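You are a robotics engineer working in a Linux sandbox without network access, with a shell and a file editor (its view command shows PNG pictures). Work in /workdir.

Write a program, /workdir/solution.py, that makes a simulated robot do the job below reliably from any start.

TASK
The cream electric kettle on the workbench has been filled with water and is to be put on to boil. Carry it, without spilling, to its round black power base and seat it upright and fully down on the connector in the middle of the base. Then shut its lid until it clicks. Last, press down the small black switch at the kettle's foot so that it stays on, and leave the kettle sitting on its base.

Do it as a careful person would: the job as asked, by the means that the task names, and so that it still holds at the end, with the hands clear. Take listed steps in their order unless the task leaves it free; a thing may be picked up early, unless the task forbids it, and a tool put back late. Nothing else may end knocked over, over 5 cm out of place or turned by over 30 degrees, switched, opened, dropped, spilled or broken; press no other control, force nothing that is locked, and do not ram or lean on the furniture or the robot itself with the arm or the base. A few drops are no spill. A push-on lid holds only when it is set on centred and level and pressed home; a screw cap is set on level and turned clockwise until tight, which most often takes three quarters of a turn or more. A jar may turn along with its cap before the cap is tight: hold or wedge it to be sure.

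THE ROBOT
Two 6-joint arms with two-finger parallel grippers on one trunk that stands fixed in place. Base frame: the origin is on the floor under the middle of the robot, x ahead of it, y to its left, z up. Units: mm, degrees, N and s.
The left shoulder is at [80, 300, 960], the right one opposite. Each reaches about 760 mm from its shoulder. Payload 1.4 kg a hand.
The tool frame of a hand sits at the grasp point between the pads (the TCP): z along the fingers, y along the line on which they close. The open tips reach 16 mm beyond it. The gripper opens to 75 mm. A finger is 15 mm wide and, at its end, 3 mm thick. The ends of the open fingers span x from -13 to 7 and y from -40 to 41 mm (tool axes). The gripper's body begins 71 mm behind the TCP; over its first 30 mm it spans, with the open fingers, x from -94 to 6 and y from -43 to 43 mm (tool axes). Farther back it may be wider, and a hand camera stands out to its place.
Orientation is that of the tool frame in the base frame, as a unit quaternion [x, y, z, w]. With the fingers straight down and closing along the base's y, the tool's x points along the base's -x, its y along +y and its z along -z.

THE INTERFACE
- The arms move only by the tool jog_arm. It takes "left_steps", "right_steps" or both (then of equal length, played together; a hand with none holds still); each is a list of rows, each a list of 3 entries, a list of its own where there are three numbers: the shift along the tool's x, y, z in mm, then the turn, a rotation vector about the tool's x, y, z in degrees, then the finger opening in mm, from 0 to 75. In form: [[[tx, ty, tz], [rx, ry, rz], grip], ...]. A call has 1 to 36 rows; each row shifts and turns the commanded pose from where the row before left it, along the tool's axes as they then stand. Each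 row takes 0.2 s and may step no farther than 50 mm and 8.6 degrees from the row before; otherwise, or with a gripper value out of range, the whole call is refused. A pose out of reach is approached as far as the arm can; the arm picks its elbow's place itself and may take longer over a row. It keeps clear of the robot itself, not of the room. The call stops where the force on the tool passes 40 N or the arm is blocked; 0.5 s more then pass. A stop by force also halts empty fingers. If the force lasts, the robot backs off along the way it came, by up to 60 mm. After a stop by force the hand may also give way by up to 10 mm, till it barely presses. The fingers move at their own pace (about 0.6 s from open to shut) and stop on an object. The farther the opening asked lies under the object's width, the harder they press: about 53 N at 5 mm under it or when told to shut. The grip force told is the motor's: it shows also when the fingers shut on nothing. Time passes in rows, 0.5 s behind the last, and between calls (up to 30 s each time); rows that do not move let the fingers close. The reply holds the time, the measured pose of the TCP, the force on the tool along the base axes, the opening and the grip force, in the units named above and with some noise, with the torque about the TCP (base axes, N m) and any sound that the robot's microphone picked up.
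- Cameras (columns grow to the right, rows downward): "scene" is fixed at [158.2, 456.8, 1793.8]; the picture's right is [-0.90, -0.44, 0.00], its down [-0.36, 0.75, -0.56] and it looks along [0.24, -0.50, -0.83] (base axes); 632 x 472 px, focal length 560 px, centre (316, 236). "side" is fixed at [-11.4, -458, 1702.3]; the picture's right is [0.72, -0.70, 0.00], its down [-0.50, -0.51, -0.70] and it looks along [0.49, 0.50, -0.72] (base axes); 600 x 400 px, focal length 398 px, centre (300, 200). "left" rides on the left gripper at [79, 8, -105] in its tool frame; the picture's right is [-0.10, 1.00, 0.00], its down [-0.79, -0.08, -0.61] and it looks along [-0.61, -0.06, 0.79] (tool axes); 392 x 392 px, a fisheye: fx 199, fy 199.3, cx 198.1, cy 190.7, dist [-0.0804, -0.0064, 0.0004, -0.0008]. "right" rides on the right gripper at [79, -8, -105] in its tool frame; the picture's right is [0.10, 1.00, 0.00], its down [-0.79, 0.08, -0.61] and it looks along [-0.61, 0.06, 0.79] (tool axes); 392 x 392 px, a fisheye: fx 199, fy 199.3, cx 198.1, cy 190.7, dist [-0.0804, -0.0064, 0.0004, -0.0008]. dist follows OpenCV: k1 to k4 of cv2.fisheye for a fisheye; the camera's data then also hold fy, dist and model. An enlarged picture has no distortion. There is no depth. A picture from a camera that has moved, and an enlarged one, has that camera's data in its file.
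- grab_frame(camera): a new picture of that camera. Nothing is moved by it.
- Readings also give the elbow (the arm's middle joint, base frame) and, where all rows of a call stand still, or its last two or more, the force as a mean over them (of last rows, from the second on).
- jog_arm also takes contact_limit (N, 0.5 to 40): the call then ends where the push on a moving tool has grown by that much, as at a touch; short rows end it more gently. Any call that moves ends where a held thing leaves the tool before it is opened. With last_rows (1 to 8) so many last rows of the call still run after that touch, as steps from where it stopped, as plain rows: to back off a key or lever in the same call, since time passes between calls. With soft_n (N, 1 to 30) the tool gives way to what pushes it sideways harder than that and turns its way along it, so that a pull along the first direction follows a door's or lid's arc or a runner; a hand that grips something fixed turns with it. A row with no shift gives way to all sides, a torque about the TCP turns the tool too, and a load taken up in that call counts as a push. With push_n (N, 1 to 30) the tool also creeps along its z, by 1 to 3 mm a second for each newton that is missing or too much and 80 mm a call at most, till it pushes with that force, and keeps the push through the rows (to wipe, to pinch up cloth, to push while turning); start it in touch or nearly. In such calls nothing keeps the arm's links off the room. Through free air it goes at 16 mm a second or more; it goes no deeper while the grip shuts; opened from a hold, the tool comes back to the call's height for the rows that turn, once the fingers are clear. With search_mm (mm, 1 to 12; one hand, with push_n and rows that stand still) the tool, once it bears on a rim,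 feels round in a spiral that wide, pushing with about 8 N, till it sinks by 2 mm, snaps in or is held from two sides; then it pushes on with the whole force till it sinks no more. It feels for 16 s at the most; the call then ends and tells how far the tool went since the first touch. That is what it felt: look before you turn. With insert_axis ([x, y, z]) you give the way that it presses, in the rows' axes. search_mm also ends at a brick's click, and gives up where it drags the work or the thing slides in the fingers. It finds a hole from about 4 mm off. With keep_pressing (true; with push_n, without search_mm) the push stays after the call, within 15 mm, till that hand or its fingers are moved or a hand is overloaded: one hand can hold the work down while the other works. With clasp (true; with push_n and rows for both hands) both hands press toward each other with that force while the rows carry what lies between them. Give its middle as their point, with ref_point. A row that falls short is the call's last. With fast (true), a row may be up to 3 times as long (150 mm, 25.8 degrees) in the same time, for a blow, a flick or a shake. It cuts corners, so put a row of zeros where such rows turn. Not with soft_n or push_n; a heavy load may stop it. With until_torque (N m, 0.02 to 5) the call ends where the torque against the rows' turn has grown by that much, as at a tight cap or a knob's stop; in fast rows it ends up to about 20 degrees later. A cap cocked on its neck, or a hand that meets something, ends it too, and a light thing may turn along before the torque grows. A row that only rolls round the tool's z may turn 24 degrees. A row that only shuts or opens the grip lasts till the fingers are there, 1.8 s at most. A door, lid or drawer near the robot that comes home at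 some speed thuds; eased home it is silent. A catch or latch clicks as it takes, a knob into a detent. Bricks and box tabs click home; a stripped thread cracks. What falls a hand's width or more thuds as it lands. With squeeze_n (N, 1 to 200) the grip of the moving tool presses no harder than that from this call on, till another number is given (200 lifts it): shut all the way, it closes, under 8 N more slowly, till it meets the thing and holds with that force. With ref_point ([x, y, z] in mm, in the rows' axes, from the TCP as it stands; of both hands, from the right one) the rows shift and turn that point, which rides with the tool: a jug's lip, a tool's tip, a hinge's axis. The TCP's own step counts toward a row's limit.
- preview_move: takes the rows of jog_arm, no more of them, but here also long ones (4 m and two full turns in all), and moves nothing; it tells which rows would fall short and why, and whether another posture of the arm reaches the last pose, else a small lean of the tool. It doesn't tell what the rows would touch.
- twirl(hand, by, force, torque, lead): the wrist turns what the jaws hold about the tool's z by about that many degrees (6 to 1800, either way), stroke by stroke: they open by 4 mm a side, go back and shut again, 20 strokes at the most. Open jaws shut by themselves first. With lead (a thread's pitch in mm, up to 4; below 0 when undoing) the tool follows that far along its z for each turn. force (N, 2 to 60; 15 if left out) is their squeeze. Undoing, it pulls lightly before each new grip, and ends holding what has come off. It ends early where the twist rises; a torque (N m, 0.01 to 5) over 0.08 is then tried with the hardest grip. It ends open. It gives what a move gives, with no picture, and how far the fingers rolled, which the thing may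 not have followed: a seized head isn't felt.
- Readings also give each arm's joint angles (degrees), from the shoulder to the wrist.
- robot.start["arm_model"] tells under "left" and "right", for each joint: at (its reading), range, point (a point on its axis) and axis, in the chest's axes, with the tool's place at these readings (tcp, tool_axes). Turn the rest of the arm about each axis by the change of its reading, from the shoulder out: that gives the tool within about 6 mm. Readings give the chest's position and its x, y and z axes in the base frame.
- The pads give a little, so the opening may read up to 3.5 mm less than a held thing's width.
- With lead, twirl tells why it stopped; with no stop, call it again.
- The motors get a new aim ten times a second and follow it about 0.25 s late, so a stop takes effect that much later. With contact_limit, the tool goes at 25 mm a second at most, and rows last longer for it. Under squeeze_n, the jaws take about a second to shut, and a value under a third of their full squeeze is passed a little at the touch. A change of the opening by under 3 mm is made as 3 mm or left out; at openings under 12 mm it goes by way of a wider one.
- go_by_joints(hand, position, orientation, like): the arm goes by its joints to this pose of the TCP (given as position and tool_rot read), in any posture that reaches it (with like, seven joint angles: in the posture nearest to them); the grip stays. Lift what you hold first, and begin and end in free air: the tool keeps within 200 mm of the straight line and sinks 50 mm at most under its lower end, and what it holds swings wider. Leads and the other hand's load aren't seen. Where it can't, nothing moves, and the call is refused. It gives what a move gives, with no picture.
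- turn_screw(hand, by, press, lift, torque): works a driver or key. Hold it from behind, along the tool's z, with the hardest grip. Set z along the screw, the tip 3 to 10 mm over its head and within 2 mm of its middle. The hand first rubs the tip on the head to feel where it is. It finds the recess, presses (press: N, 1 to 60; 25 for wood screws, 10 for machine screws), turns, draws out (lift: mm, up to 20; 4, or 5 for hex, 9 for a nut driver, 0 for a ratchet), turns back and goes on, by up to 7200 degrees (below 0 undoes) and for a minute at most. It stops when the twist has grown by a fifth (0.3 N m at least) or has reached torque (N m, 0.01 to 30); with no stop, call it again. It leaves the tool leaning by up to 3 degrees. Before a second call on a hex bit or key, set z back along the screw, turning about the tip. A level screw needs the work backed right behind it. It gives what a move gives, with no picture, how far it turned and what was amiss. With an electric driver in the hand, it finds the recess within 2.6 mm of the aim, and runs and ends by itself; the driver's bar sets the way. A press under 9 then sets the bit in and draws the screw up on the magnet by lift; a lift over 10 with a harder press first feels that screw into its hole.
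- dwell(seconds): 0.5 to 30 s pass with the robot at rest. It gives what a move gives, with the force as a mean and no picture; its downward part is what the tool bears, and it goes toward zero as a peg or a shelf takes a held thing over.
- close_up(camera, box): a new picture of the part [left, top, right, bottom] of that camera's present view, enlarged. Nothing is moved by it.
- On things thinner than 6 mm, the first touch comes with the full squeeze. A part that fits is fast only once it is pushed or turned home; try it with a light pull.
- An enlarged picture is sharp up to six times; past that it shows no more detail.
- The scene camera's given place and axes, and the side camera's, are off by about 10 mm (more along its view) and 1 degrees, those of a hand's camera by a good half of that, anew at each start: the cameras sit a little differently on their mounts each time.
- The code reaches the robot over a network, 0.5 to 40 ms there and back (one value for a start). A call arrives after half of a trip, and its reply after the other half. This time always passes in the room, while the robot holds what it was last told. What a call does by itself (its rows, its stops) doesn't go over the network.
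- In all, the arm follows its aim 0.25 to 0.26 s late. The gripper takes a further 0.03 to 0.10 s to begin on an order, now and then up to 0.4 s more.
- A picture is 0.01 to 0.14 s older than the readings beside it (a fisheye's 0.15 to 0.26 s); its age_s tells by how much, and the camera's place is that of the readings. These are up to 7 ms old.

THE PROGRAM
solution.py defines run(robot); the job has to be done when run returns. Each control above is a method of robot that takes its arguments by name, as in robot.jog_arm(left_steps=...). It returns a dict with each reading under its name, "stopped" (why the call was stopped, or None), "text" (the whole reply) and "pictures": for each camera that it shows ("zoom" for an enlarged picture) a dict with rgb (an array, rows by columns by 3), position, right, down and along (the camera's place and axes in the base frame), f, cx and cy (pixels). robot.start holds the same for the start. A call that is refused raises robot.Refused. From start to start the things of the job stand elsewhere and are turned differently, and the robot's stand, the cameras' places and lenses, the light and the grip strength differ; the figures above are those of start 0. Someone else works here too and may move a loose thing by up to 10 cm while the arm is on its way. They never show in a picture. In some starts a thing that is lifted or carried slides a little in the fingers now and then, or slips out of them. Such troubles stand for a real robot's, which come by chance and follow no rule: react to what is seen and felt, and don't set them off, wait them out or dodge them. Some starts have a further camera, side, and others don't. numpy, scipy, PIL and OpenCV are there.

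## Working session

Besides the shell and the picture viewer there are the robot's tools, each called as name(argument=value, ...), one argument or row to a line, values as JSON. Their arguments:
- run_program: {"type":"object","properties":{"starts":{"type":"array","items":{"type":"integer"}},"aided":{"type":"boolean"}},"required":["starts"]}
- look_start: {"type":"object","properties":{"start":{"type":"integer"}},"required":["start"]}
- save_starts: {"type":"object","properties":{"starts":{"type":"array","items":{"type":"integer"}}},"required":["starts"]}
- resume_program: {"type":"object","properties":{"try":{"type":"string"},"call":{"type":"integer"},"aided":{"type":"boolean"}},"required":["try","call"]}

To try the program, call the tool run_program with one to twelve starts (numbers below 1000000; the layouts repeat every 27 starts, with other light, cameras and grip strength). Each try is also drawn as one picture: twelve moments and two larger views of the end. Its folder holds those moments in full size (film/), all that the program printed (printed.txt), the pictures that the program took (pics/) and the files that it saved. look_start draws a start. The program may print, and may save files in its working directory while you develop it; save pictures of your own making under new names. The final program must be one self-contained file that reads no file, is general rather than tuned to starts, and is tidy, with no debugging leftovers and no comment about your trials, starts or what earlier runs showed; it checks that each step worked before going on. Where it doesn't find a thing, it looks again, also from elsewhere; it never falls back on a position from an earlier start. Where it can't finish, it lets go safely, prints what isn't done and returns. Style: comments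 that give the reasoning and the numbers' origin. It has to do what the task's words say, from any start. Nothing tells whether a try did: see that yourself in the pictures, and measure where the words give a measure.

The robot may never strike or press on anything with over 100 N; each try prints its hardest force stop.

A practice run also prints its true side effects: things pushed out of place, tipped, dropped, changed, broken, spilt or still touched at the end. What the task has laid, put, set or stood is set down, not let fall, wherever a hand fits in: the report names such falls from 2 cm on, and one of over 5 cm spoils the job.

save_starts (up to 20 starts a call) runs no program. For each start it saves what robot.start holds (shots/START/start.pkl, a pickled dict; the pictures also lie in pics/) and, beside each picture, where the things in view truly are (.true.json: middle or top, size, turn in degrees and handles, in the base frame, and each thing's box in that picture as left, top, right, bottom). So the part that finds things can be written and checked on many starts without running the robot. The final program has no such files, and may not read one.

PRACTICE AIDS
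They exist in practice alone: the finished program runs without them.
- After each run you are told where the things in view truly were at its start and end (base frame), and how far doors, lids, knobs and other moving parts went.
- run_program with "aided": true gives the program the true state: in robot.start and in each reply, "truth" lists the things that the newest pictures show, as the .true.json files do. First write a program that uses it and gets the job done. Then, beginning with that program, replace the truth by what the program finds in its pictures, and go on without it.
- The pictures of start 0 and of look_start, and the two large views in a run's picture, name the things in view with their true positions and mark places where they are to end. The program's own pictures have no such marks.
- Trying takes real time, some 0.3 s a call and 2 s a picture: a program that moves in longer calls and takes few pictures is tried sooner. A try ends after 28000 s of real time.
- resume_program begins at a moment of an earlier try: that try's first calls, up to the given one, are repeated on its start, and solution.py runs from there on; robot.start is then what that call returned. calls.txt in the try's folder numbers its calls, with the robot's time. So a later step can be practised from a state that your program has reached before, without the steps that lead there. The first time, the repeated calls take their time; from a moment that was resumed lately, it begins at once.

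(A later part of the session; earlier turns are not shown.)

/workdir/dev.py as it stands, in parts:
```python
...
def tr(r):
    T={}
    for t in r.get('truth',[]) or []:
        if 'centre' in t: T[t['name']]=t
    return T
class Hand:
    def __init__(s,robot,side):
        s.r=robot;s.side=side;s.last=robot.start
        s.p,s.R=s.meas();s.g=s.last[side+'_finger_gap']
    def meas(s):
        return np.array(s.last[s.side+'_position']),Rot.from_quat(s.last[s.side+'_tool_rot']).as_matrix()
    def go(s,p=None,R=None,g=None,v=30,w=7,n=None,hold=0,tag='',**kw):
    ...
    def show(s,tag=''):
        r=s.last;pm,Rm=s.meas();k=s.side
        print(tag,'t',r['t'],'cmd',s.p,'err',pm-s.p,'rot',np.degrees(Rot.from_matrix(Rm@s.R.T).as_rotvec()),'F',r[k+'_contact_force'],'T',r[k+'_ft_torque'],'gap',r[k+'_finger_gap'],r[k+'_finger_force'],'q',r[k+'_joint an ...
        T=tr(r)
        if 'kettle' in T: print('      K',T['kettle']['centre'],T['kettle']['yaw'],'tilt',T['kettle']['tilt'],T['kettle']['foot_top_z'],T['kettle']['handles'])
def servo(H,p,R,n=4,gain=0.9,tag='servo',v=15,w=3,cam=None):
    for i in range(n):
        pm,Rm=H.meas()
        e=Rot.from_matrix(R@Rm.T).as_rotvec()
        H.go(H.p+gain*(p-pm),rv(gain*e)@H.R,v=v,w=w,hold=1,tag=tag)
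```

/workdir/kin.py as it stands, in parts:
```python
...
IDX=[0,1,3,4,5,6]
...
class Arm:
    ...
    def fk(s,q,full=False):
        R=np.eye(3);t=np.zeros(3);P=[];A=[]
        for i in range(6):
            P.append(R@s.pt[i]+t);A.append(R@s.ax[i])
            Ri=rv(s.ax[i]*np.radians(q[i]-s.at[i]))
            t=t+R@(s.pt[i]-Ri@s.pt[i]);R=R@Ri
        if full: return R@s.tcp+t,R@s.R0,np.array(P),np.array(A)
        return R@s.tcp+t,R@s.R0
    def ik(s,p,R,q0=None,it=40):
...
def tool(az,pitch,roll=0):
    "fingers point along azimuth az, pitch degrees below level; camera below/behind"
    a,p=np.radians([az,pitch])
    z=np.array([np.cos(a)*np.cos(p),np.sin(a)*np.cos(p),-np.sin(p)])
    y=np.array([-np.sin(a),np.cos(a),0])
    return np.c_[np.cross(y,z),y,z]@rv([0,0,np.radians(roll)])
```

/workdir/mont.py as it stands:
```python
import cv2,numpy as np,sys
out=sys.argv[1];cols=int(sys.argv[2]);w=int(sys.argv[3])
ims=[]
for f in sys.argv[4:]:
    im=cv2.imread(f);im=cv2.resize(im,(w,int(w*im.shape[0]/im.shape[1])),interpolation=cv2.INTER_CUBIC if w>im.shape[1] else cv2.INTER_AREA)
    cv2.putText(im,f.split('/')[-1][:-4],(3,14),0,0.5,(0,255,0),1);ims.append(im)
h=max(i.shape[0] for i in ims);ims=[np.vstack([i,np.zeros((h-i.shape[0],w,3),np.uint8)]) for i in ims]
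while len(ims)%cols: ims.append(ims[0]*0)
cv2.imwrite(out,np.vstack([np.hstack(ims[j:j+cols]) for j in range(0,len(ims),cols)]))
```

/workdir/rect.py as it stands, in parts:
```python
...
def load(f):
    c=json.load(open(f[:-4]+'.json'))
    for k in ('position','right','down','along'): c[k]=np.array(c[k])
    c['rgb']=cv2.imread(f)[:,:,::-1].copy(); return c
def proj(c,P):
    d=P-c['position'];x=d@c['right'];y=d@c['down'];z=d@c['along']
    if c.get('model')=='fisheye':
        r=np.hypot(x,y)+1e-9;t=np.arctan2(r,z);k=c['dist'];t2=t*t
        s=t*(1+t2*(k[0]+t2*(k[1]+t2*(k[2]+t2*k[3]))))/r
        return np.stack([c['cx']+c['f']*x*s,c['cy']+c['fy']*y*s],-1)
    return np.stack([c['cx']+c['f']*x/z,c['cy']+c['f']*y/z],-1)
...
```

View /workdir/v/a.png

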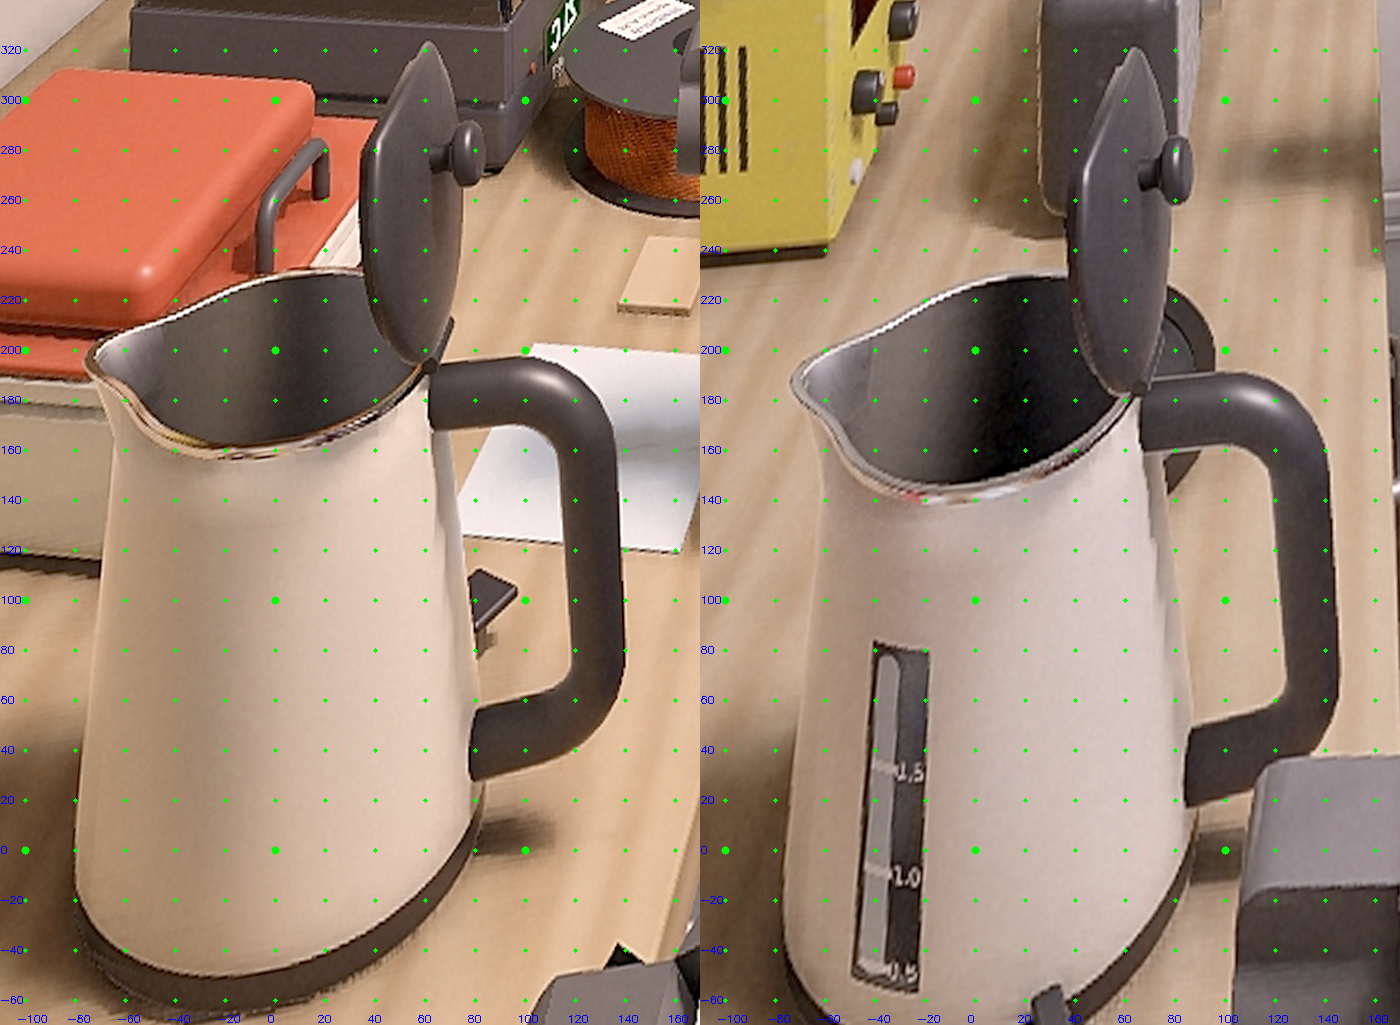

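```bash
cd /workdir; python3 - <<'E'
s=open('dev.py').read()
s=s.replace("s.p,s.R=s.meas();","s.arm=Arm(robot.start['arm_model'][side]) if 'arm_model' in robot.start else Arm(pickle.load(open('/workdir/shots/10/start.pkl','rb'))['arm_model'][side]);s.p,s.R=s.meas();")
s=s.replace("""'q',r[k+'_joint angles'],""","""'q',q,'dq',qc-qm,""").replace("""k=s.side\n""","""k=s.side\n        q=np.array(r[k+'_joint angles'])[IDX];qm,_=s.arm.ik(pm,Rm,q);qc,_=s.arm.ik(s.p,s.R,q)\n""")
s=s.replace(",list(r.get('pictures',{})))",")")
s+='''
def kframe(T):
    k=T['kettle'];a=np.radians(k['yaw']);h=np.array([np.cos(a),np.sin(a),0])
    return np.array([*k['centre'][:2],k['foot_top_z'][0]])-31*h,h,k['yaw']
'''
open('dev.py','w').write(s)
E
cat > solution.py <<'E'
import sys; sys.path.insert(0,'/workdir')
from dev import *
def run(robot):
    T=tr(robot.start);o,h,yaw=kframe(T)
    H=Hand(robot,'right')
    H.go(H.p+[0,0,120],tag='up')
    R=tool(yaw+180,0)
    g=o+85*h+[0,0,179]
    H.go([400,-150,1060],tool(20,20),tag='mid')
    H.go(g-R[:,2]*100,R,tag='pre')
    H.go(g,v=15,tag='in')
    servo(H,g,R,n=1)
    robot.grab_frame(camera='right')
    robot.close_up(camera='scene',box=[230,180,370,310])
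    H.go(g=0,hold=3,tag='grip')
    robot.close_up(camera='scene',box=[230,180,370,310])
    p0,R0=H.meas()
    servo(H,p0+[0,0,25],R0,n=3)
    servo(H,p0+[0,0,50],R0,n=6)
    robot.grab_frame(camera='right')
    r=robot.dwell(seconds=5);print(r['right_mean force'],r['right_ft_torque'])
    r=robot.close_up(camera='scene',box=[200,130,450,380]); print(tr(r).get('kettle'))
E
```

```text
(no output)
```

run_program(
  starts=[10],
  aided=true,
)

```text
start 10: the program ran to its end; ended at 27 s after 21 calls; force stops 0; side effects: none; picture: runs/006_start10/film.png
truly, at the start (base frame, mm): kettle middle [622.0, 72.0, 964.0], turned 177.0 degrees; kettle base top [686.0, -153.0, 883.0], turned 11.0 degrees; kettle lid middle [600.0, 73.0, 1122.0], turned to 81.9 degrees (shut 0.0, open 82.0); kettle switch middle [604.0, 170.0, 888.0], turned to -0.0 degrees (shut 0.0, open 14.0); plastic sheet middle [579.0, 312.0, 867.0], turned -87.0 degrees; blister mould middle [571.0, 456.0, 869.0], turned -87.0 degrees; radio volume knob middle [640.0, -478.0, 922.0], turned to 0.0 degrees (shut 0.0, open 270.0); scenery drawer middle [666.0, 236.0, 731.0], slid to 0.0 (shut 0.0, open 330.0); radio middle [688.0, -424.0, 962.0], turned -87.0 degrees; kettle base middle [686.0, -153.0, 878.0], turned -169.0 degrees; radio tuning knob middle [642.0, -525.0, 922.0], turned to 0.0 degrees (shut 0.0, open 270.0); tea drawer middle [694.0, -293.0, 731.0], slid to 0.0 (shut 0.0, open 330.0); vacuum former vacuum key middle [730.0, 259.0, 908.0], slid to -0.0 (shut 0.0, open 3.0); filament spool middle [573.0, 622.0, 899.0], turned 123.0 degrees; vacuum former middle [838.0, 325.0, 912.0], turned -87.0 degrees; battery charger volts knob middle [837.0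, -334.0, 944.0], turned to 0.0 degrees (shut 0.0, open 270.0)
truly, at the end (base frame, mm): kettle middle [615.0, 71.0, 964.0], turned 177.0 degrees; kettle base top [686.0, -153.0, 883.0], turned 11.0 degrees; kettle lid middle [643.0, 69.0, 1068.0], turned to 2.9 degrees (shut 0.0, open 82.0); kettle switch middle [597.0, 169.0, 888.0], turned to 0.0 degrees (shut 0.0, open 14.0); plastic sheet middle [579.0, 312.0, 867.0], turned -87.0 degrees; blister mould middle [571.0, 456.0, 869.0], turned -87.0 degrees; vacuum former vacuum key middle [730.0, 259.0, 908.0], slid to -0.0 (shut 0.0, open 3.0); scenery drawer middle [666.0, 236.0, 731.0], slid to 0.0 (shut 0.0, open 330.0); kettle base middle [686.0, -153.0, 878.0], turned -169.0 degrees; vacuum former power switch middle [722.0, 409.0, 908.0], turned to -12.0 degrees (shut -12.0, open 12.0); filament spool middle [573.0, 622.0, 899.0], turned 123.0 degrees; vacuum former lid middle [851.0, 325.0, 978.0], turned to -0.0 degrees (shut 0.0, open 100.0); vacuum former middle [838.0, 325.0, 912.0], turned -87.0 degrees
truly, parts that move: kettle lid turns from 0 (shut) to 82 (open) degrees: 81.9 at the start, 2.9 to 81.9 on the way, 2.9 at the end; kettle switch turns from 0 (shut) to 14 (open) degrees: -0 at the start, -0 to -0 on the way, 0 at the end; radio volume knob turns from 0 (shut) to 270 (open) degrees: 0 at the start, 0 to 0 on the way, 0 at the end; scenery drawer slides from 0 (shut) to 330 (open) mm: 0 at the start, 0 to 0 on the way, 0 at the end; radio tuning knob turns from 0 (shut) to 270 (open) degrees: 0 at the start, 0 to 0 on the way, 0 at the end; tea drawer slides from 0 (shut) to 330 (open) mm: 0 at the start, 0 to 0 on the way, 0 at the end; vacuum former vacuum key slides from 0 (shut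) to 3 (open) mm: -0 at the start, -0 to -0 on the way, -0 at the end; battery charger volts knob turns from 0 (shut) to 270 (open) degrees: 0 at the start, 0 to 0 on the way, 0 at the end
.9 -1.7]  
      K [621.0, 71.0, 964.0] 178.0 tilt 0 [866.0, 1062.0] [[528.0, 75.0, 979.0]]
servo t 14.6 cmd [ 569.9   75.8 1104.3] err [ -2.2  -2.3 -56.1] rot [-4.5  6.2 -1. ] F [-3.8, -4.3, -8.1] T [0.43, -0.11, -0.13] gap 23.7 57.2 q [ 48.3  41.7  74.  -21.7 141.6   0.8] dq [-0.1 -2.3 -2.3 -4.8 -1.1 -2.5]  
      K [622.0, 71.0, 964.0] 178.0 tilt 0 [866.0, 1062.0] [[528.0, 75.0, 979.0]]
servo t 16.1 cmd [ 569.6   76.1 1146.1] err [  3.2  -0.1 -21.1] rot [-1.7  2.1 -0.4] F [0.2, -0.5, -1.4] T [-0.03, 0.05, 0.0] gap 0.0 43.4 q [ 48.   39.7  66.8 -22.2 140.5  -1.7] dq [ 0.2 -1.1 -0.6 -1.4 -0.2 -0.6] STOP stopped in row 4 (right hand): the held thing left the tool; the commanded pose is now the measured one
      K [615.0, 71.0, 964.0] 177.0 tilt 0 [866.0, 1062.0] [[522.0, 76.0, 979.0]]
servo t 17.3 cmd [ 564.6   74.1 1118.7] err [  4.3  -1.9 -19.7] rot [-1.5  1.7 -0.4] F [2.8, 2.6, 0.2] T [-0.01, -0.07, -0.02] gap 0.0 43.7 q [ 48.1  39.3  70.  -20.5 141.3  -0.5] dq [ 0.4 -1.2 -0.6 -0.7 -0.  -0.4]  
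      K [615.0, 71.0, 964.0] 177.0 tilt 0 [866.0, 1062.0] [[522.0, 76.0, 979.0]]
servo t 18.2 cmd [ 563.2   75.6 1114.7] err [  3.6  -2.3 -20.9] rot [-1.5  1.9 -0.6] F [-2.1, -3.2, -1.2] T [-0.03, 0.01, 0.05] gap 0.0 43.7 q [ 48.3  39.4  70.  -18.9 141.5   0.2] dq [ 0.4 -1.2 -0.7 -1.  -0.2 -0.6]  
      K [615.0, 71.0, 964.0] 177.0 tilt 0 [866.0, 1062.0] [[522.0, 76.0, 979.0]]
servo t 19.1 cmd [ 563.6   76.  1115.5] err [  3.3  -2.6 -20.2] rot [-1.7  2.1 -0.6] F [-2.8, -3.4, -0.8] T [-0.03, -0.02, 0.02] gap 0.0 43.8 q [ 48.3  39.4  69.6 -18.5 141.5   0.2] dq [ 0.4 -1.1 -0.5 -1.7 -0.2 -0.7]  
      K [615.0, 71.0, 964.0] 177.0 tilt 0 [866.0, 1062.0] [[522.0, 76.0, 979.0]]
servo t 20.1 cmd [ 564.    76.4 1114.8] err [  2.9  -3.  -19.5] rot [-1.8  2.4 -0.6] F [-1.5, -2.6, -0.7] T [-0.01, 0.0, 0.04] gap 0.0 44.2 q [ 48.3  39.4  69.6 -18.5 141.5   0.2] dq [ 0.4 -1.  -0.3 -2.4 -0.2 -0.9]  
      K [615.0, 71.0, 964.0] 177.0 tilt 0 [866.0, 1062.0] [[522.0, 76.0, 979.0]]
servo t 21.0 cmd [ 564.4   76.7 1114.2] err [  2.4  -2.3 -15.5] rot [-1.2  1.8 -0.6] F [4.1, 2.6, 1.3] T [-0.07, 0.08, 0.08] gap 0.0 43.0 q [ 48.4  39.4  69.7 -19.7 141.6   0.1] dq [ 0.3 -0.8 -0.2 -1.8 -0.3 -0.9]  
      K [615.0, 71.0, 964.0] 177.0 tilt 0 [866.0, 1062.0] [[522.0, 76.0, 979.0]]
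[0.6, -0.17, 1.23] [-0.05, 0.05, 0.01]
{'name': 'kettle', 'centre': [615.0, 71.0, 964.0], 'size': [219.0, 156.0, 196.0], 'yaw': 177.0, 'tilt': 0, 'foot_top_z': [866.0, 1062.0], 'handles': [[522.0, 76.0, 979.0]]}
```

```bash
cd /workdir; cut -c1-300 runs/006_start10/printed.txt | head -18; python3 mont.py v/a.png 3 600 $(ls runs/006_start10/pics/0[01][1-9]_*.png runs/006_start10/pics/010_*.png 2>/dev/null| head -3)
```

```text
up t 1.4 cmd [ 397.  -301.3 1003.9] err [ 0.9 -0.1 -1. ] rot [ 0.1 -0.2 -0. ] F [-5.0, -0.6, -2.4] T [0.0, -0.1, -0.01] gap 74.9 0.1 q [-0.4 25.3 68.3 86.3 89.7 -0.3] dq [ 0.1  0.  -0.3  0.4  0.1  0.1]  
      K [622.0, 72.0, 964.0] 177.0 tilt 0 [866.0, 1062.0] [[528.0, 78.0, 979.0]]
mid t 4.1 cmd [ 400. -150. 1060.] err [ 1.2 -0.3 -1. ] rot [0.1 0.5 0.1] F [4.1, 0.4, 2.8] T [-0.03, 0.09, 0.04] gap 74.9 0.0 q [ 25.7 -24.3 131.8   3.   95.1   2.3] dq [ 0.4 -0.4  0.4 -0.4  0.7 -0.1]  
      K [622.0, 72.0, 964.0] 177.0 tilt 0 [866.0, 1062.0] [[528.0, 78.0, 979.0]]
pre t 6.4 cmd [ 468.2   80.1 1045. ] err [ 0.8 -4.3  1.1] rot [0.  0.4 0.2] F [-3.6, -7.4, -0.2] T [-0.04, 0.02, 0.05] gap 74.9 0.0 q [ 57.6  29.1  97.7 -36.  150.3   0.6] dq [ 0.4  1.  -0.7 -1.   0.7 -0.7]  
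      K [622.0, 72.0, 964.0] 177.0 tilt 0 [866.0, 1062.0] [[528.0, 78.0, 979.0]]
in t 8.3 cmd [ 568.1   74.8 1045. ] err [-1.8 -1.5  5. ] rot [ 0.7 -0.3  0. ] F [-1.2, -0.9, 0.1] T [-0.01, 0.0, -0.05] gap 74.9 0.0 q [ 48.3  41.1  78.  -29.6 141.3   0.3] dq [-0.   0.9 -0.7  0.3 -0.  -0.4]  
      K [622.0, 72.0, 964.0] 177.0 tilt 0 [866.0, 1062.0] [[528.0, 78.0, 979.0]]
servo t 9.3 cmd [ 569.7   76.2 1040.5] err [-2.2 -2.   4. ] rot [ 0.7 -0.2 -0.1] F [-3.7, -5.3, -0.5] T [0.06, -0.02, -0.02] gap 74.9 0.0 q [ 48.3  41.8  77.4 -29.  141.4   0.2] dq [-0.   0.9 -0.9  0.3 -0.1 -0.4]  
      K [622.0, 72.0, 964.0] 177.0 tilt 0 [866.0, 1062.0] [[528.0, 78.0, 979.0]]
grip t 11.1 cmd [ 569.7   76.2 1040.5] err [-2.4 -2.4  4.1] rot [ 0.6 -0.2 -0.2] F [-4.5, -4.2, -0.4] T [0.07, -0.02, 0.09] gap 23.7 57.2 q [ 48.3  41.8  77.4 -29.  141.5   0.1] dq [-0.   1.  -1.   0.3 -0.2 -0.3]  
      K [621.0, 71.0, 964.0] 178.0 tilt 0 [866.0, 1062.0] [[528.0, 74.0, 979.0]]
servo t 12.3 cmd [ 569.7   76.2 1063. ] err [ -2.4  -2.  -16.8] rot [-0.7  1.4 -0.5] F [-5.6, -4.0, -3.3] T [0.36, -0.08, 0.09] gap 23.7 57.1 q [ 48.3  41.8  75.3 -24.4 141.7   0.8] dq [-0.1 -0.4 -1.7 -0.2 -0.6 -1. ]  
      K [621.0, 71.0, 964.0] 178.0 tilt 0 [866.0, 1062.0] [[528.0, 75.0, 979.0]]
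servo t 13.4 cmd [ 569.7   75.8 1084.1] err [ -2.7  -2.  -37. ] rot [-2.6  3.7 -0.8] F [-5.2, -6.0, -5.4] T [0.45, -0.1, -0.04] gap 23.7 56.9 q [ 48.3  41.8  74.2 -21.9 141.8   0.9] dq [-0.1 -1.4 -2.  -2.4 -0.9 -1.7]  
      K [621.0, 71.0, 964.0] 178.0 tilt 0 [866.0, 1062.0] [[528.0, 75.0, 979.0]]
servo t 14.6 cmd [ 569.9   75.8 1104.3] err [ -2.2  -2.3 -56.1] rot [-4.5  6.2 -1. ] F [-3.8, -4.3, -8.1] T [0.43, -0.11, -0.13] gap 23.7 57.2 q [ 48.3  41.7  74.  -21.7 141.6   0.8] dq [-0.1 -2.3 -2.3 -4.8 -1.1 -2.5]  
      K [622.0, 71.0, 964.0] 178.0 tilt 0 [866.0, 1062.0] [[528.0, 75.0, 979.0]]
```

View /workdir/v/a.png

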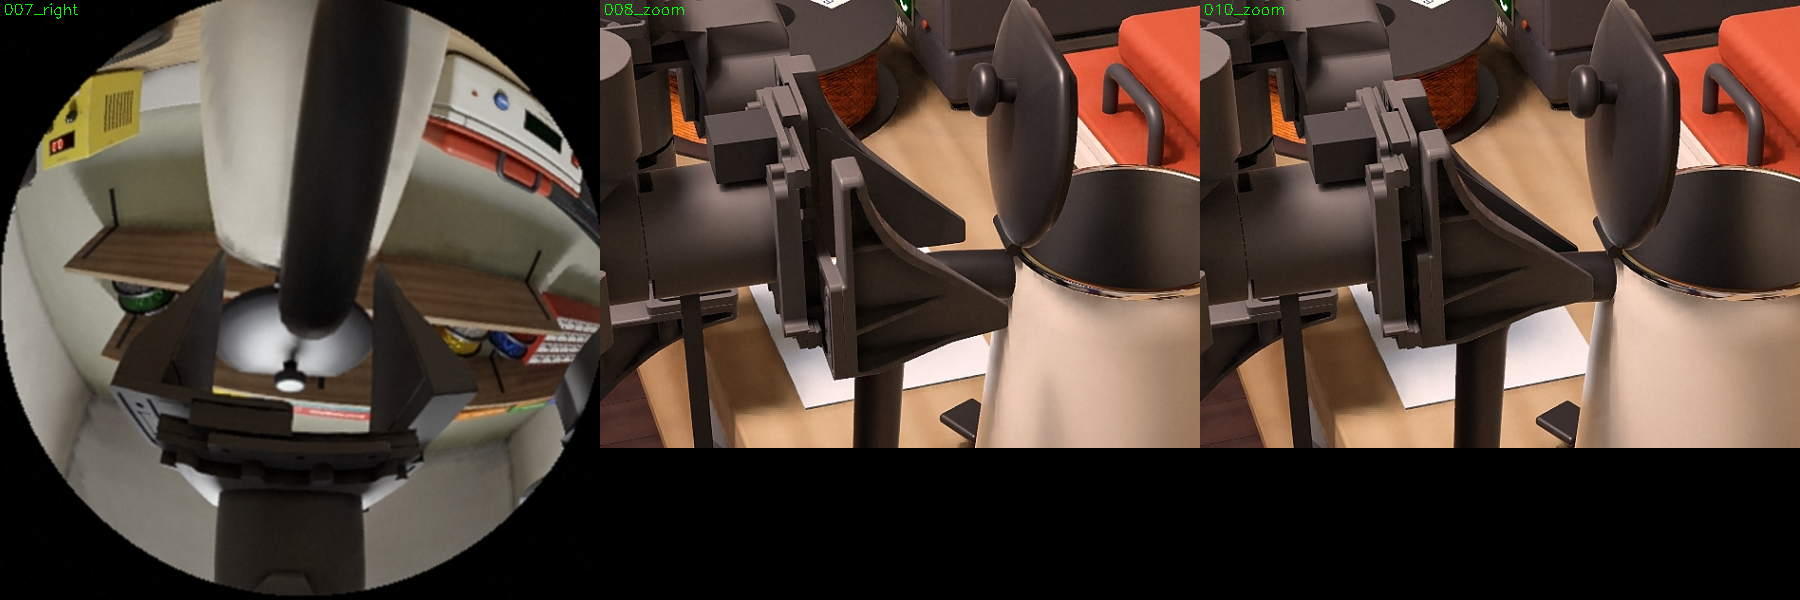

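```bash
cd /workdir; cat >> dev.py <<'E'
KP=np.array([80,80,80,10,10,10.])
def sag(arm,q,com_tool,W):
    p,R,P,A=arm.fk(q,True)
    c=p+R@com_tool
    return np.degrees(np.einsum('ij,ij->i',A,np.cross((c-P)/1000,[0,0,W]))/KP)
def goload(H,p,R,com,W,**kw):
    q0=np.array(H.last[H.side+'_joint angles'])[IDX]
    q,_=H.arm.ik(p,R,q0)
    d=sag(H.arm,q,com,W)
    pc,Rc=H.arm.fk(q+d)
    H.go(pc,Rc,**kw)
    pm,Rm=H.meas()
    print('      W',W,'ff',d,'dev',pm-p,np.degrees(Rot.from_matrix(Rm@R.T).as_rotvec()))
E
cat > solution.py <<'E'
import sys; sys.path.insert(0,'/workdir')
from dev import *
def run(robot):
    T=tr(robot.start);o,h,yaw=kframe(T)
    H=Hand(robot,'right')
    H.go(H.p+[0,0,120],tag='up')
    R=tool(yaw+180,0)
    g=o+86*h+[0,0,160]
    H.go([400,-150,1060],tool(20,20),tag='mid')
    H.go(g-R[:,2]*100,R,tag='pre')
    H.go(g,v=15,tag='in')
    servo(H,g,R,n=1)
    H.go(g=0,hold=3,tag='grip')
    robot.close_up(camera='scene',box=[230,180,370,310])
    p0,R0=H.meas()
    com=R0.T@(o+[0,0,70]-p0)
    for W in (4,7,9,11,12,13,14,15,16):
        goload(H,p0+[0,0,15],R0,com,W,v=10,w=2,hold=1,tag='lift')
        if H.last['stopped'] or H.meas()[0][2]>p0[2]+30: break
    robot.grab_frame(camera='right')
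    r=robot.dwell(seconds=5);print(r['right_mean force'],r['right_ft_torque'])
    r=robot.close_up(camera='scene',box=[200,130,450,380]); print(tr(r).get('kettle'))
E
```

```text
(no output)
```

run_program(
  starts=[10],
  aided=true,
)

```text
start 10: the program ran to its end; ended at 26 s after 17 calls; force stops 0; side effects: kettle is still touched; picture: runs/007_start10/film.png
truly, at the start (base frame, mm): kettle middle [622.0, 72.0, 964.0], turned 177.0 degrees; kettle base top [686.0, -153.0, 883.0], turned 11.0 degrees; kettle lid middle [600.0, 73.0, 1122.0], turned to 81.9 degrees (shut 0.0, open 82.0); kettle switch middle [604.0, 170.0, 888.0], turned to -0.0 degrees (shut 0.0, open 14.0); plastic sheet middle [579.0, 312.0, 867.0], turned -87.0 degrees; blister mould middle [571.0, 456.0, 869.0], turned -87.0 degrees; radio volume knob middle [640.0, -478.0, 922.0], turned to 0.0 degrees (shut 0.0, open 270.0); scenery drawer middle [666.0, 236.0, 731.0], slid to 0.0 (shut 0.0, open 330.0); radio middle [688.0, -424.0, 962.0], turned -87.0 degrees; kettle base middle [686.0, -153.0, 878.0], turned -169.0 degrees; radio tuning knob middle [642.0, -525.0, 922.0], turned to 0.0 degrees (shut 0.0, open 270.0); tea drawer middle [694.0, -293.0, 731.0], slid to 0.0 (shut 0.0, open 330.0); vacuum former vacuum key middle [730.0, 259.0, 908.0], slid to -0.0 (shut 0.0, open 3.0); filament spool middle [573.0, 622.0, 899.0], turned 123.0 degrees; vacuum former middle [838.0, 325.0, 912.0], turned -87.0 degrees; battery charger volts knob middle [837.0, -334.0, 944.0], turned to 0.0 degrees (shut 0.0, open 270.0)
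truly, at the end (base frame, mm): kettle middle [611.0, 70.0, 983.0], turned 177.0 degrees; kettle base top [686.0, -153.0, 883.0], turned 11.0 degrees; kettle lid middle [622.0, 65.0, 1143.0], turned to 81.6 degrees (shut 0.0, open 82.0); kettle switch middle [577.0, 171.0, 917.0], turned to -0.0 degrees (shut 0.0, open 14.0); plastic sheet middle [579.0, 312.0, 867.0], turned -87.0 degrees; blister mould middle [571.0, 456.0, 869.0], turned -87.0 degrees; vacuum former vacuum key middle [730.0, 259.0, 908.0], slid to -0.0 (shut 0.0, open 3.0); kettle base middle [686.0, -153.0, 878.0], turned -169.0 degrees; scenery drawer middle [666.0, 236.0, 731.0], slid to 0.0 (shut 0.0, open 330.0); filament spool middle [573.0, 622.0, 899.0], turned 123.0 degrees; vacuum former lid middle [851.0, 325.0, 978.0], turned to -0.0 degrees (shut 0.0, open 100.0); vacuum former middle [838.0, 325.0, 912.0], turned -87.0 degrees
truly, parts that move: kettle lid turns from 0 (shut) to 82 (open) degrees: 81.9 at the start, 81.6 to 81.9 on the way, 81.6 at the end; kettle switch turns from 0 (shut) to 14 (open) degrees: -0 at the start, -0 to -0 on the way, -0 at the end; radio volume knob turns from 0 (shut) to 270 (open) degrees: 0 at the start, 0 to 0 on the way, 0 at the end; scenery drawer slides from 0 (shut) to 330 (open) mm: 0 at the start, 0 to 0 on the way, 0 at the end; radio tuning knob turns from 0 (shut) to 270 (open) degrees: 0 at the start, 0 to 0 on the way, 0 at the end; tea drawer slides from 0 (shut) to 330 (open) mm: 0 at the start, 0 to 0 on the way, 0 at the end; vacuum former vacuum key slides from 0 (shut) to 3 (open) mm: -0 at the start, -0 to -0 on the way, -0 at the end; battery charger volts knob turns from 0 (shut) to 270 (open) degrees: 0 at the start, 0 to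 0 on the way, 0 at the end
.09, 0.1, 0.01] gap 23.4 56.5 q [ 48.5  42.8  79.  -31.1 141.4   0.3] dq [-0.1 -4.2 -3.1 -8.3 -0.4 -0.6]  
      K [622.0, 72.0, 964.0] 177.0 tilt 0 [866.0, 1062.0] [[528.0, 77.0, 980.0]]
      W 7 ff [ 0.  -3.3 -2.4 -9.3 -0.  -0.1] dev [ -0.4   0.4 -11.1] [ 0.2  0.3 -0.3]
lift t 16.1 cmd [ 563.8   73.  1145.5] err [   3.     2.  -113.9] rot [-13.9  13.   -0.3] F [0.1, -0.4, -12.7] T [0.01, 0.16, -0.09] gap 23.4 57.5 q [ 48.4  42.7  78.9 -31.2 141.4   0.3] dq [  0.1  -5.   -3.6 -10.9  -0.4  -0.7]  
      K [622.0, 72.0, 965.0] 177.0 tilt 0 [866.0, 1063.0] [[529.0, 77.0, 981.0]]
      W 9 ff [  0.   -4.2  -3.1 -12.   -0.   -0.1] dev [ 0.8 -0.5 -9.3] [ 0.4  0.2 -0.4]
lift t 17.4 cmd [ 561.    69.9 1168.7] err [   7.9    4.7 -127. ] rot [-16.1  14.7  -0.6] F [-1.3, -2.1, -13.6] T [-0.14, 0.23, 0.03] gap 23.4 57.4 q [ 48.3  42.6  78.2 -32.3 141.5  -0.2] dq [  0.2  -5.8  -3.5 -12.7  -0.5  -0.2]  
      K [620.0, 71.0, 971.0] 177.0 tilt 4 [865.0, 1077.0] [[528.0, 75.0, 993.0]]
      W 11 ff [  0.   -5.1  -3.7 -14.6  -0.   -0.1] dev [ 2.9 -0.9  0.8] [ 1.3 -1.  -0.6]
lift t 18.6 cmd [ 559.4   67.9 1180.2] err [  10.3    6.1 -133.6] rot [-17.   15.2  -0.7] F [5.6, 5.6, -13.6] T [-0.15, 0.28, 0.05] gap 23.4 56.3 q [ 48.2  42.4  78.2 -33.5 141.5  -0.5] dq [  0.3  -6.1  -4.  -12.7  -0.5   0.1]  
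      K [618.0, 70.0, 974.0] 177.0 tilt 6 [865.0, 1084.0] [[527.0, 75.0, 999.0]]
      W 12 ff [  0.   -5.6  -4.1 -16.   -0.   -0.1] dev [ 3.7 -1.5  5.7] [ 2.  -1.9 -0.7]
lift t 19.7 cmd [ 557.5   65.9 1191.7] err [  13.6    7.5 -137.1] rot [-17.5  15.7  -1.1] F [0.6, -0.2, -13.9] T [-0.21, 0.21, -0.01] gap 23.4 56.9 q [ 48.1  42.3  77.7 -34.3 141.8  -0.7] dq [  0.3  -6.5  -3.7 -13.2  -0.8   0.2]  
      K [614.0, 70.0, 980.0] 177.0 tilt 9 [864.0, 1096.0] [[524.0, 75.0, 1010.0]]
      W 13 ff [  0.   -6.1  -4.4 -17.3  -0.   -0.1] dev [ 5.1 -2.1 13.7] [ 3.  -2.9 -1.1]
lift t 20.8 cmd [ 555.4   63.5 1203.1] err [  16.3    9.3 -142.9] rot [-18.5  16.6  -1.4] F [0.9, -0.5, -13.8] T [-0.24, 0.23, 0.02] gap 23.4 56.5 q [ 48.   42.2  77.3 -34.9 141.9  -0.8] dq [  0.4  -6.8  -3.7 -14.1  -1.    0.3]  
      K [611.0, 70.0, 983.0] 177.0 tilt 12 [863.0, 1104.0] [[522.0, 75.0, 1017.0]]
      W 14 ff [  0.   -6.5  -4.8 -18.6  -0.   -0.1] dev [ 5.7 -2.7 19.3] [ 3.6 -3.5 -1.4]
[1.01, -0.23, -14.08] [-0.21, 0.21, -0.05]
{'name': 'kettle', 'centre': [611.0, 70.0, 983.0], 'size': [219.0, 156.0, 196.0], 'yaw': 177.0, 'tilt': 12, 'foot_top_z': [863.0, 1104.0], 'handles': [[522.0, 75.0, 1017.0]]}
```

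```bash
cd /workdir; d=$(ls -d runs/*|tail -1); cut -c1-300 $d/printed.txt | tail -n +11|head -14; python3 mont.py v/a.png 3 600 $(ls $d/pics/*.png | grep -v 000_)
```

```text
grip t 11.0 cmd [ 568.8   76.  1022. ] err [-2.8 -0.5  4. ] rot [ 0.3 -0.2  0.2] F [-2.8, -2.5, 1.0] T [0.09, -0.06, 0.01] gap 23.4 57.0 q [ 48.4  43.1  80.  -33.  141.   -0.4] dq [-0.2  0.9 -0.8  0.3  0.  -0. ]  
      K [621.0, 72.0, 964.0] 177.0 tilt 0 [866.0, 1062.0] [[528.0, 77.0, 979.0]]
lift t 13.2 cmd [ 567.1   76.8 1087.2] err [ -1.5  -0.5 -58.5] rot [-6.4  6.2 -0.2] F [-3.0, -2.4, -7.5] T [0.26, -0.09, 0.04] gap 23.4 57.1 q [ 48.5  42.9  79.  -31.  141.5   0.2] dq [-0.1 -2.8 -1.9 -4.7 -0.4 -0.6]  
      K [622.0, 72.0, 964.0] 177.0 tilt 0 [866.0, 1062.0] [[528.0, 77.0, 979.0]]
      W 4 ff [ 0.  -1.9 -1.4 -5.3 -0.  -0. ] dev [ -0.4   0.8 -12.2] [-0.1  0.6 -0.2]
lift t 14.8 cmd [ 565.7   75.1 1122.2] err [ -0.1   0.8 -92.4] rot [-10.9  10.3  -0.3] F [-4.2, -4.7, -10.0] T [0.09, 0.1, 0.01] gap 23.4 56.5 q [ 48.5  42.8  79.  -31.1 141.4   0.3] dq [-0.1 -4.2 -3.1 -8.3 -0.4 -0.6]  
      K [622.0, 72.0, 964.0] 177.0 tilt 0 [866.0, 1062.0] [[528.0, 77.0, 980.0]]
      W 7 ff [ 0.  -3.3 -2.4 -9.3 -0.  -0.1] dev [ -0.4   0.4 -11.1] [ 0.2  0.3 -0.3]
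lift t 16.1 cmd [ 563.8   73.  1145.5] err [   3.     2.  -113.9] rot [-13.9  13.   -0.3] F [0.1, -0.4, -12.7] T [0.01, 0.16, -0.09] gap 23.4 57.5 q [ 48.4  42.7  78.9 -31.2 141.4   0.3] dq [  0.1  -5.   -3.6 -10.9  -0.4  -0.7]  
      K [622.0, 72.0, 965.0] 177.0 tilt 0 [866.0, 1063.0] [[529.0, 77.0, 981.0]]
      W 9 ff [  0.   -4.2  -3.1 -12.   -0.   -0.1] dev [ 0.8 -0.5 -9.3] [ 0.4  0.2 -0.4]
lift t 17.4 cmd [ 561.    69.9 1168.7] err [   7.9    4.7 -127. ] rot [-16.1  14.7  -0.6] F [-1.3, -2.1, -13.6] T [-0.14, 0.23, 0.03] gap 23.4 57.4 q [ 48.3  42.6  78.2 -32.3 141.5  -0.2] dq [  0.2  -5.8  -3.5 -12.7  -0.5  -0.2]  
      K [620.0, 71.0, 971.0] 177.0 tilt 4 [865.0, 1077.0] [[528.0, 75.0, 993.0]]
      W 11 ff [  0.   -5.1  -3.7 -14.6  -0.   -0.1] dev [ 2.9 -0.9  0.8] [ 1.3 -1.  -0.6]
```

View /workdir/v/a.png

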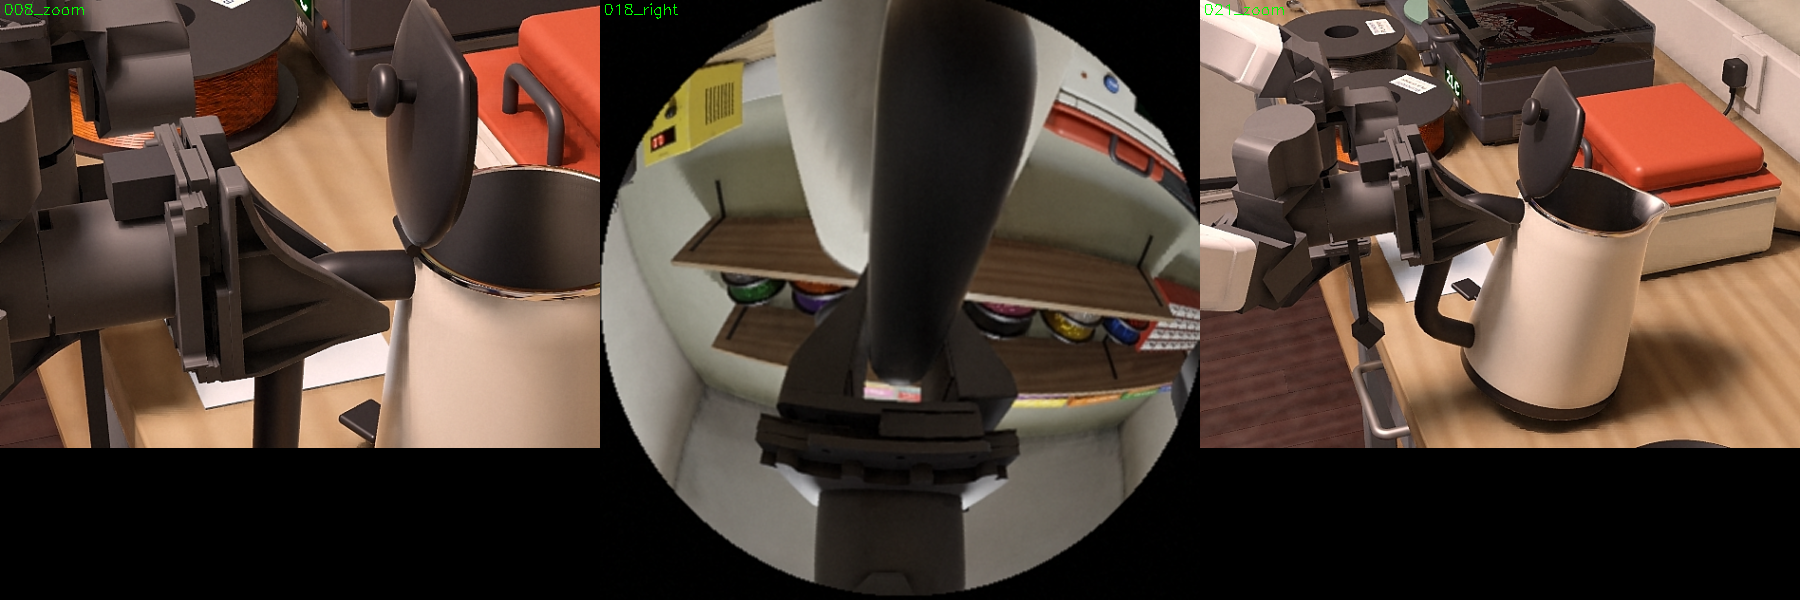

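```bash
cd /workdir; python3 - <<'E'
s=open('dev.py').read()
s=s.replace("print(tag,'t',r['t'],'cmd',s.p,'err',pm-s.p,'rot',np.degrees(Rot.from_matrix(Rm@s.R.T).as_rotvec()),","print(tag,'t',r['t'],'p',pm,")
s=s.replace("print('      K',T['kettle']['centre'],T['kettle']['yaw'],'tilt',T['kettle']['tilt'],T['kettle']['foot_top_z'],T['kettle']['handles'])","print('      K',T['kettle']['centre'],T['kettle']['yaw'],'tilt',T['kettle']['tilt'],T['kettle']['foot_top_z'])")
s=s.replace("print('      W',W,'ff',d,'dev'","print('      W',W,'dev'")
open('dev.py','w').write(s)
E
cat > solution.py <<'E'
import sys; sys.path.insert(0,'/workdir')
from dev import *
from rect import proj
def zoom(robot,cam,p,r):
    c=robot.start['pictures'][cam];u=proj(c,np.array(p,float));h=c['f']*r/((p-c['position'])@c['along']);H,W=c['rgb'].shape[:2]
    return robot.close_up(camera=cam,box=[int(max(0,u[0]-h)),int(max(0,u[1]-h)),int(min(W,u[0]+h)),int(min(H,u[1]+h))])
def run(robot):
    T=tr(robot.start);o,h,yaw=kframe(T)
    H=Hand(robot,'right')
    H.go(H.p+[-50,0,120],tag='up')
    if abs(yaw+90)<0.5:
        R=tool(yaw+90,0,90);g=o+82*h+[0,0,181]+R[:,2]*10
    else:
        R=tool(yaw+90,0,0);g=o+125*h+[0,0,125]+R[:,2]*15
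    H.go([400,-150,1060],tool(20,20),tag='mid',g=50)
    H.go(g-R[:,2]*100,R,tag='pre')
    robot.grab_frame(camera='right')
    H.go(g,v=15,tag='in')
    servo(H,g,R,n=1)
    robot.grab_frame(camera='right')
    H.go(g=0,hold=3,tag='grip')
    zoom(robot,'side',g,100)
    p0,R0=H.meas()
    com=R0.T@(o+[0,0,70]-p0)
    for W in (4,7,9,11,12,13,14,15,16):
        goload(H,p0+[0,0,15],R0,com,W,v=10,w=2,hold=1,tag='lift')
        if H.last['stopped'] or H.meas()[0][2]>p0[2]+40: break
    robot.grab_frame(camera='right')
    r=robot.dwell(seconds=5);print(r['right_mean force'],r['right_ft_torque'])
    r=zoom(robot,'side',g,200)
    r=zoom(robot,'scene',g,200); print(tr(r).get('kettle'))
E
```

```text
(no output)
```

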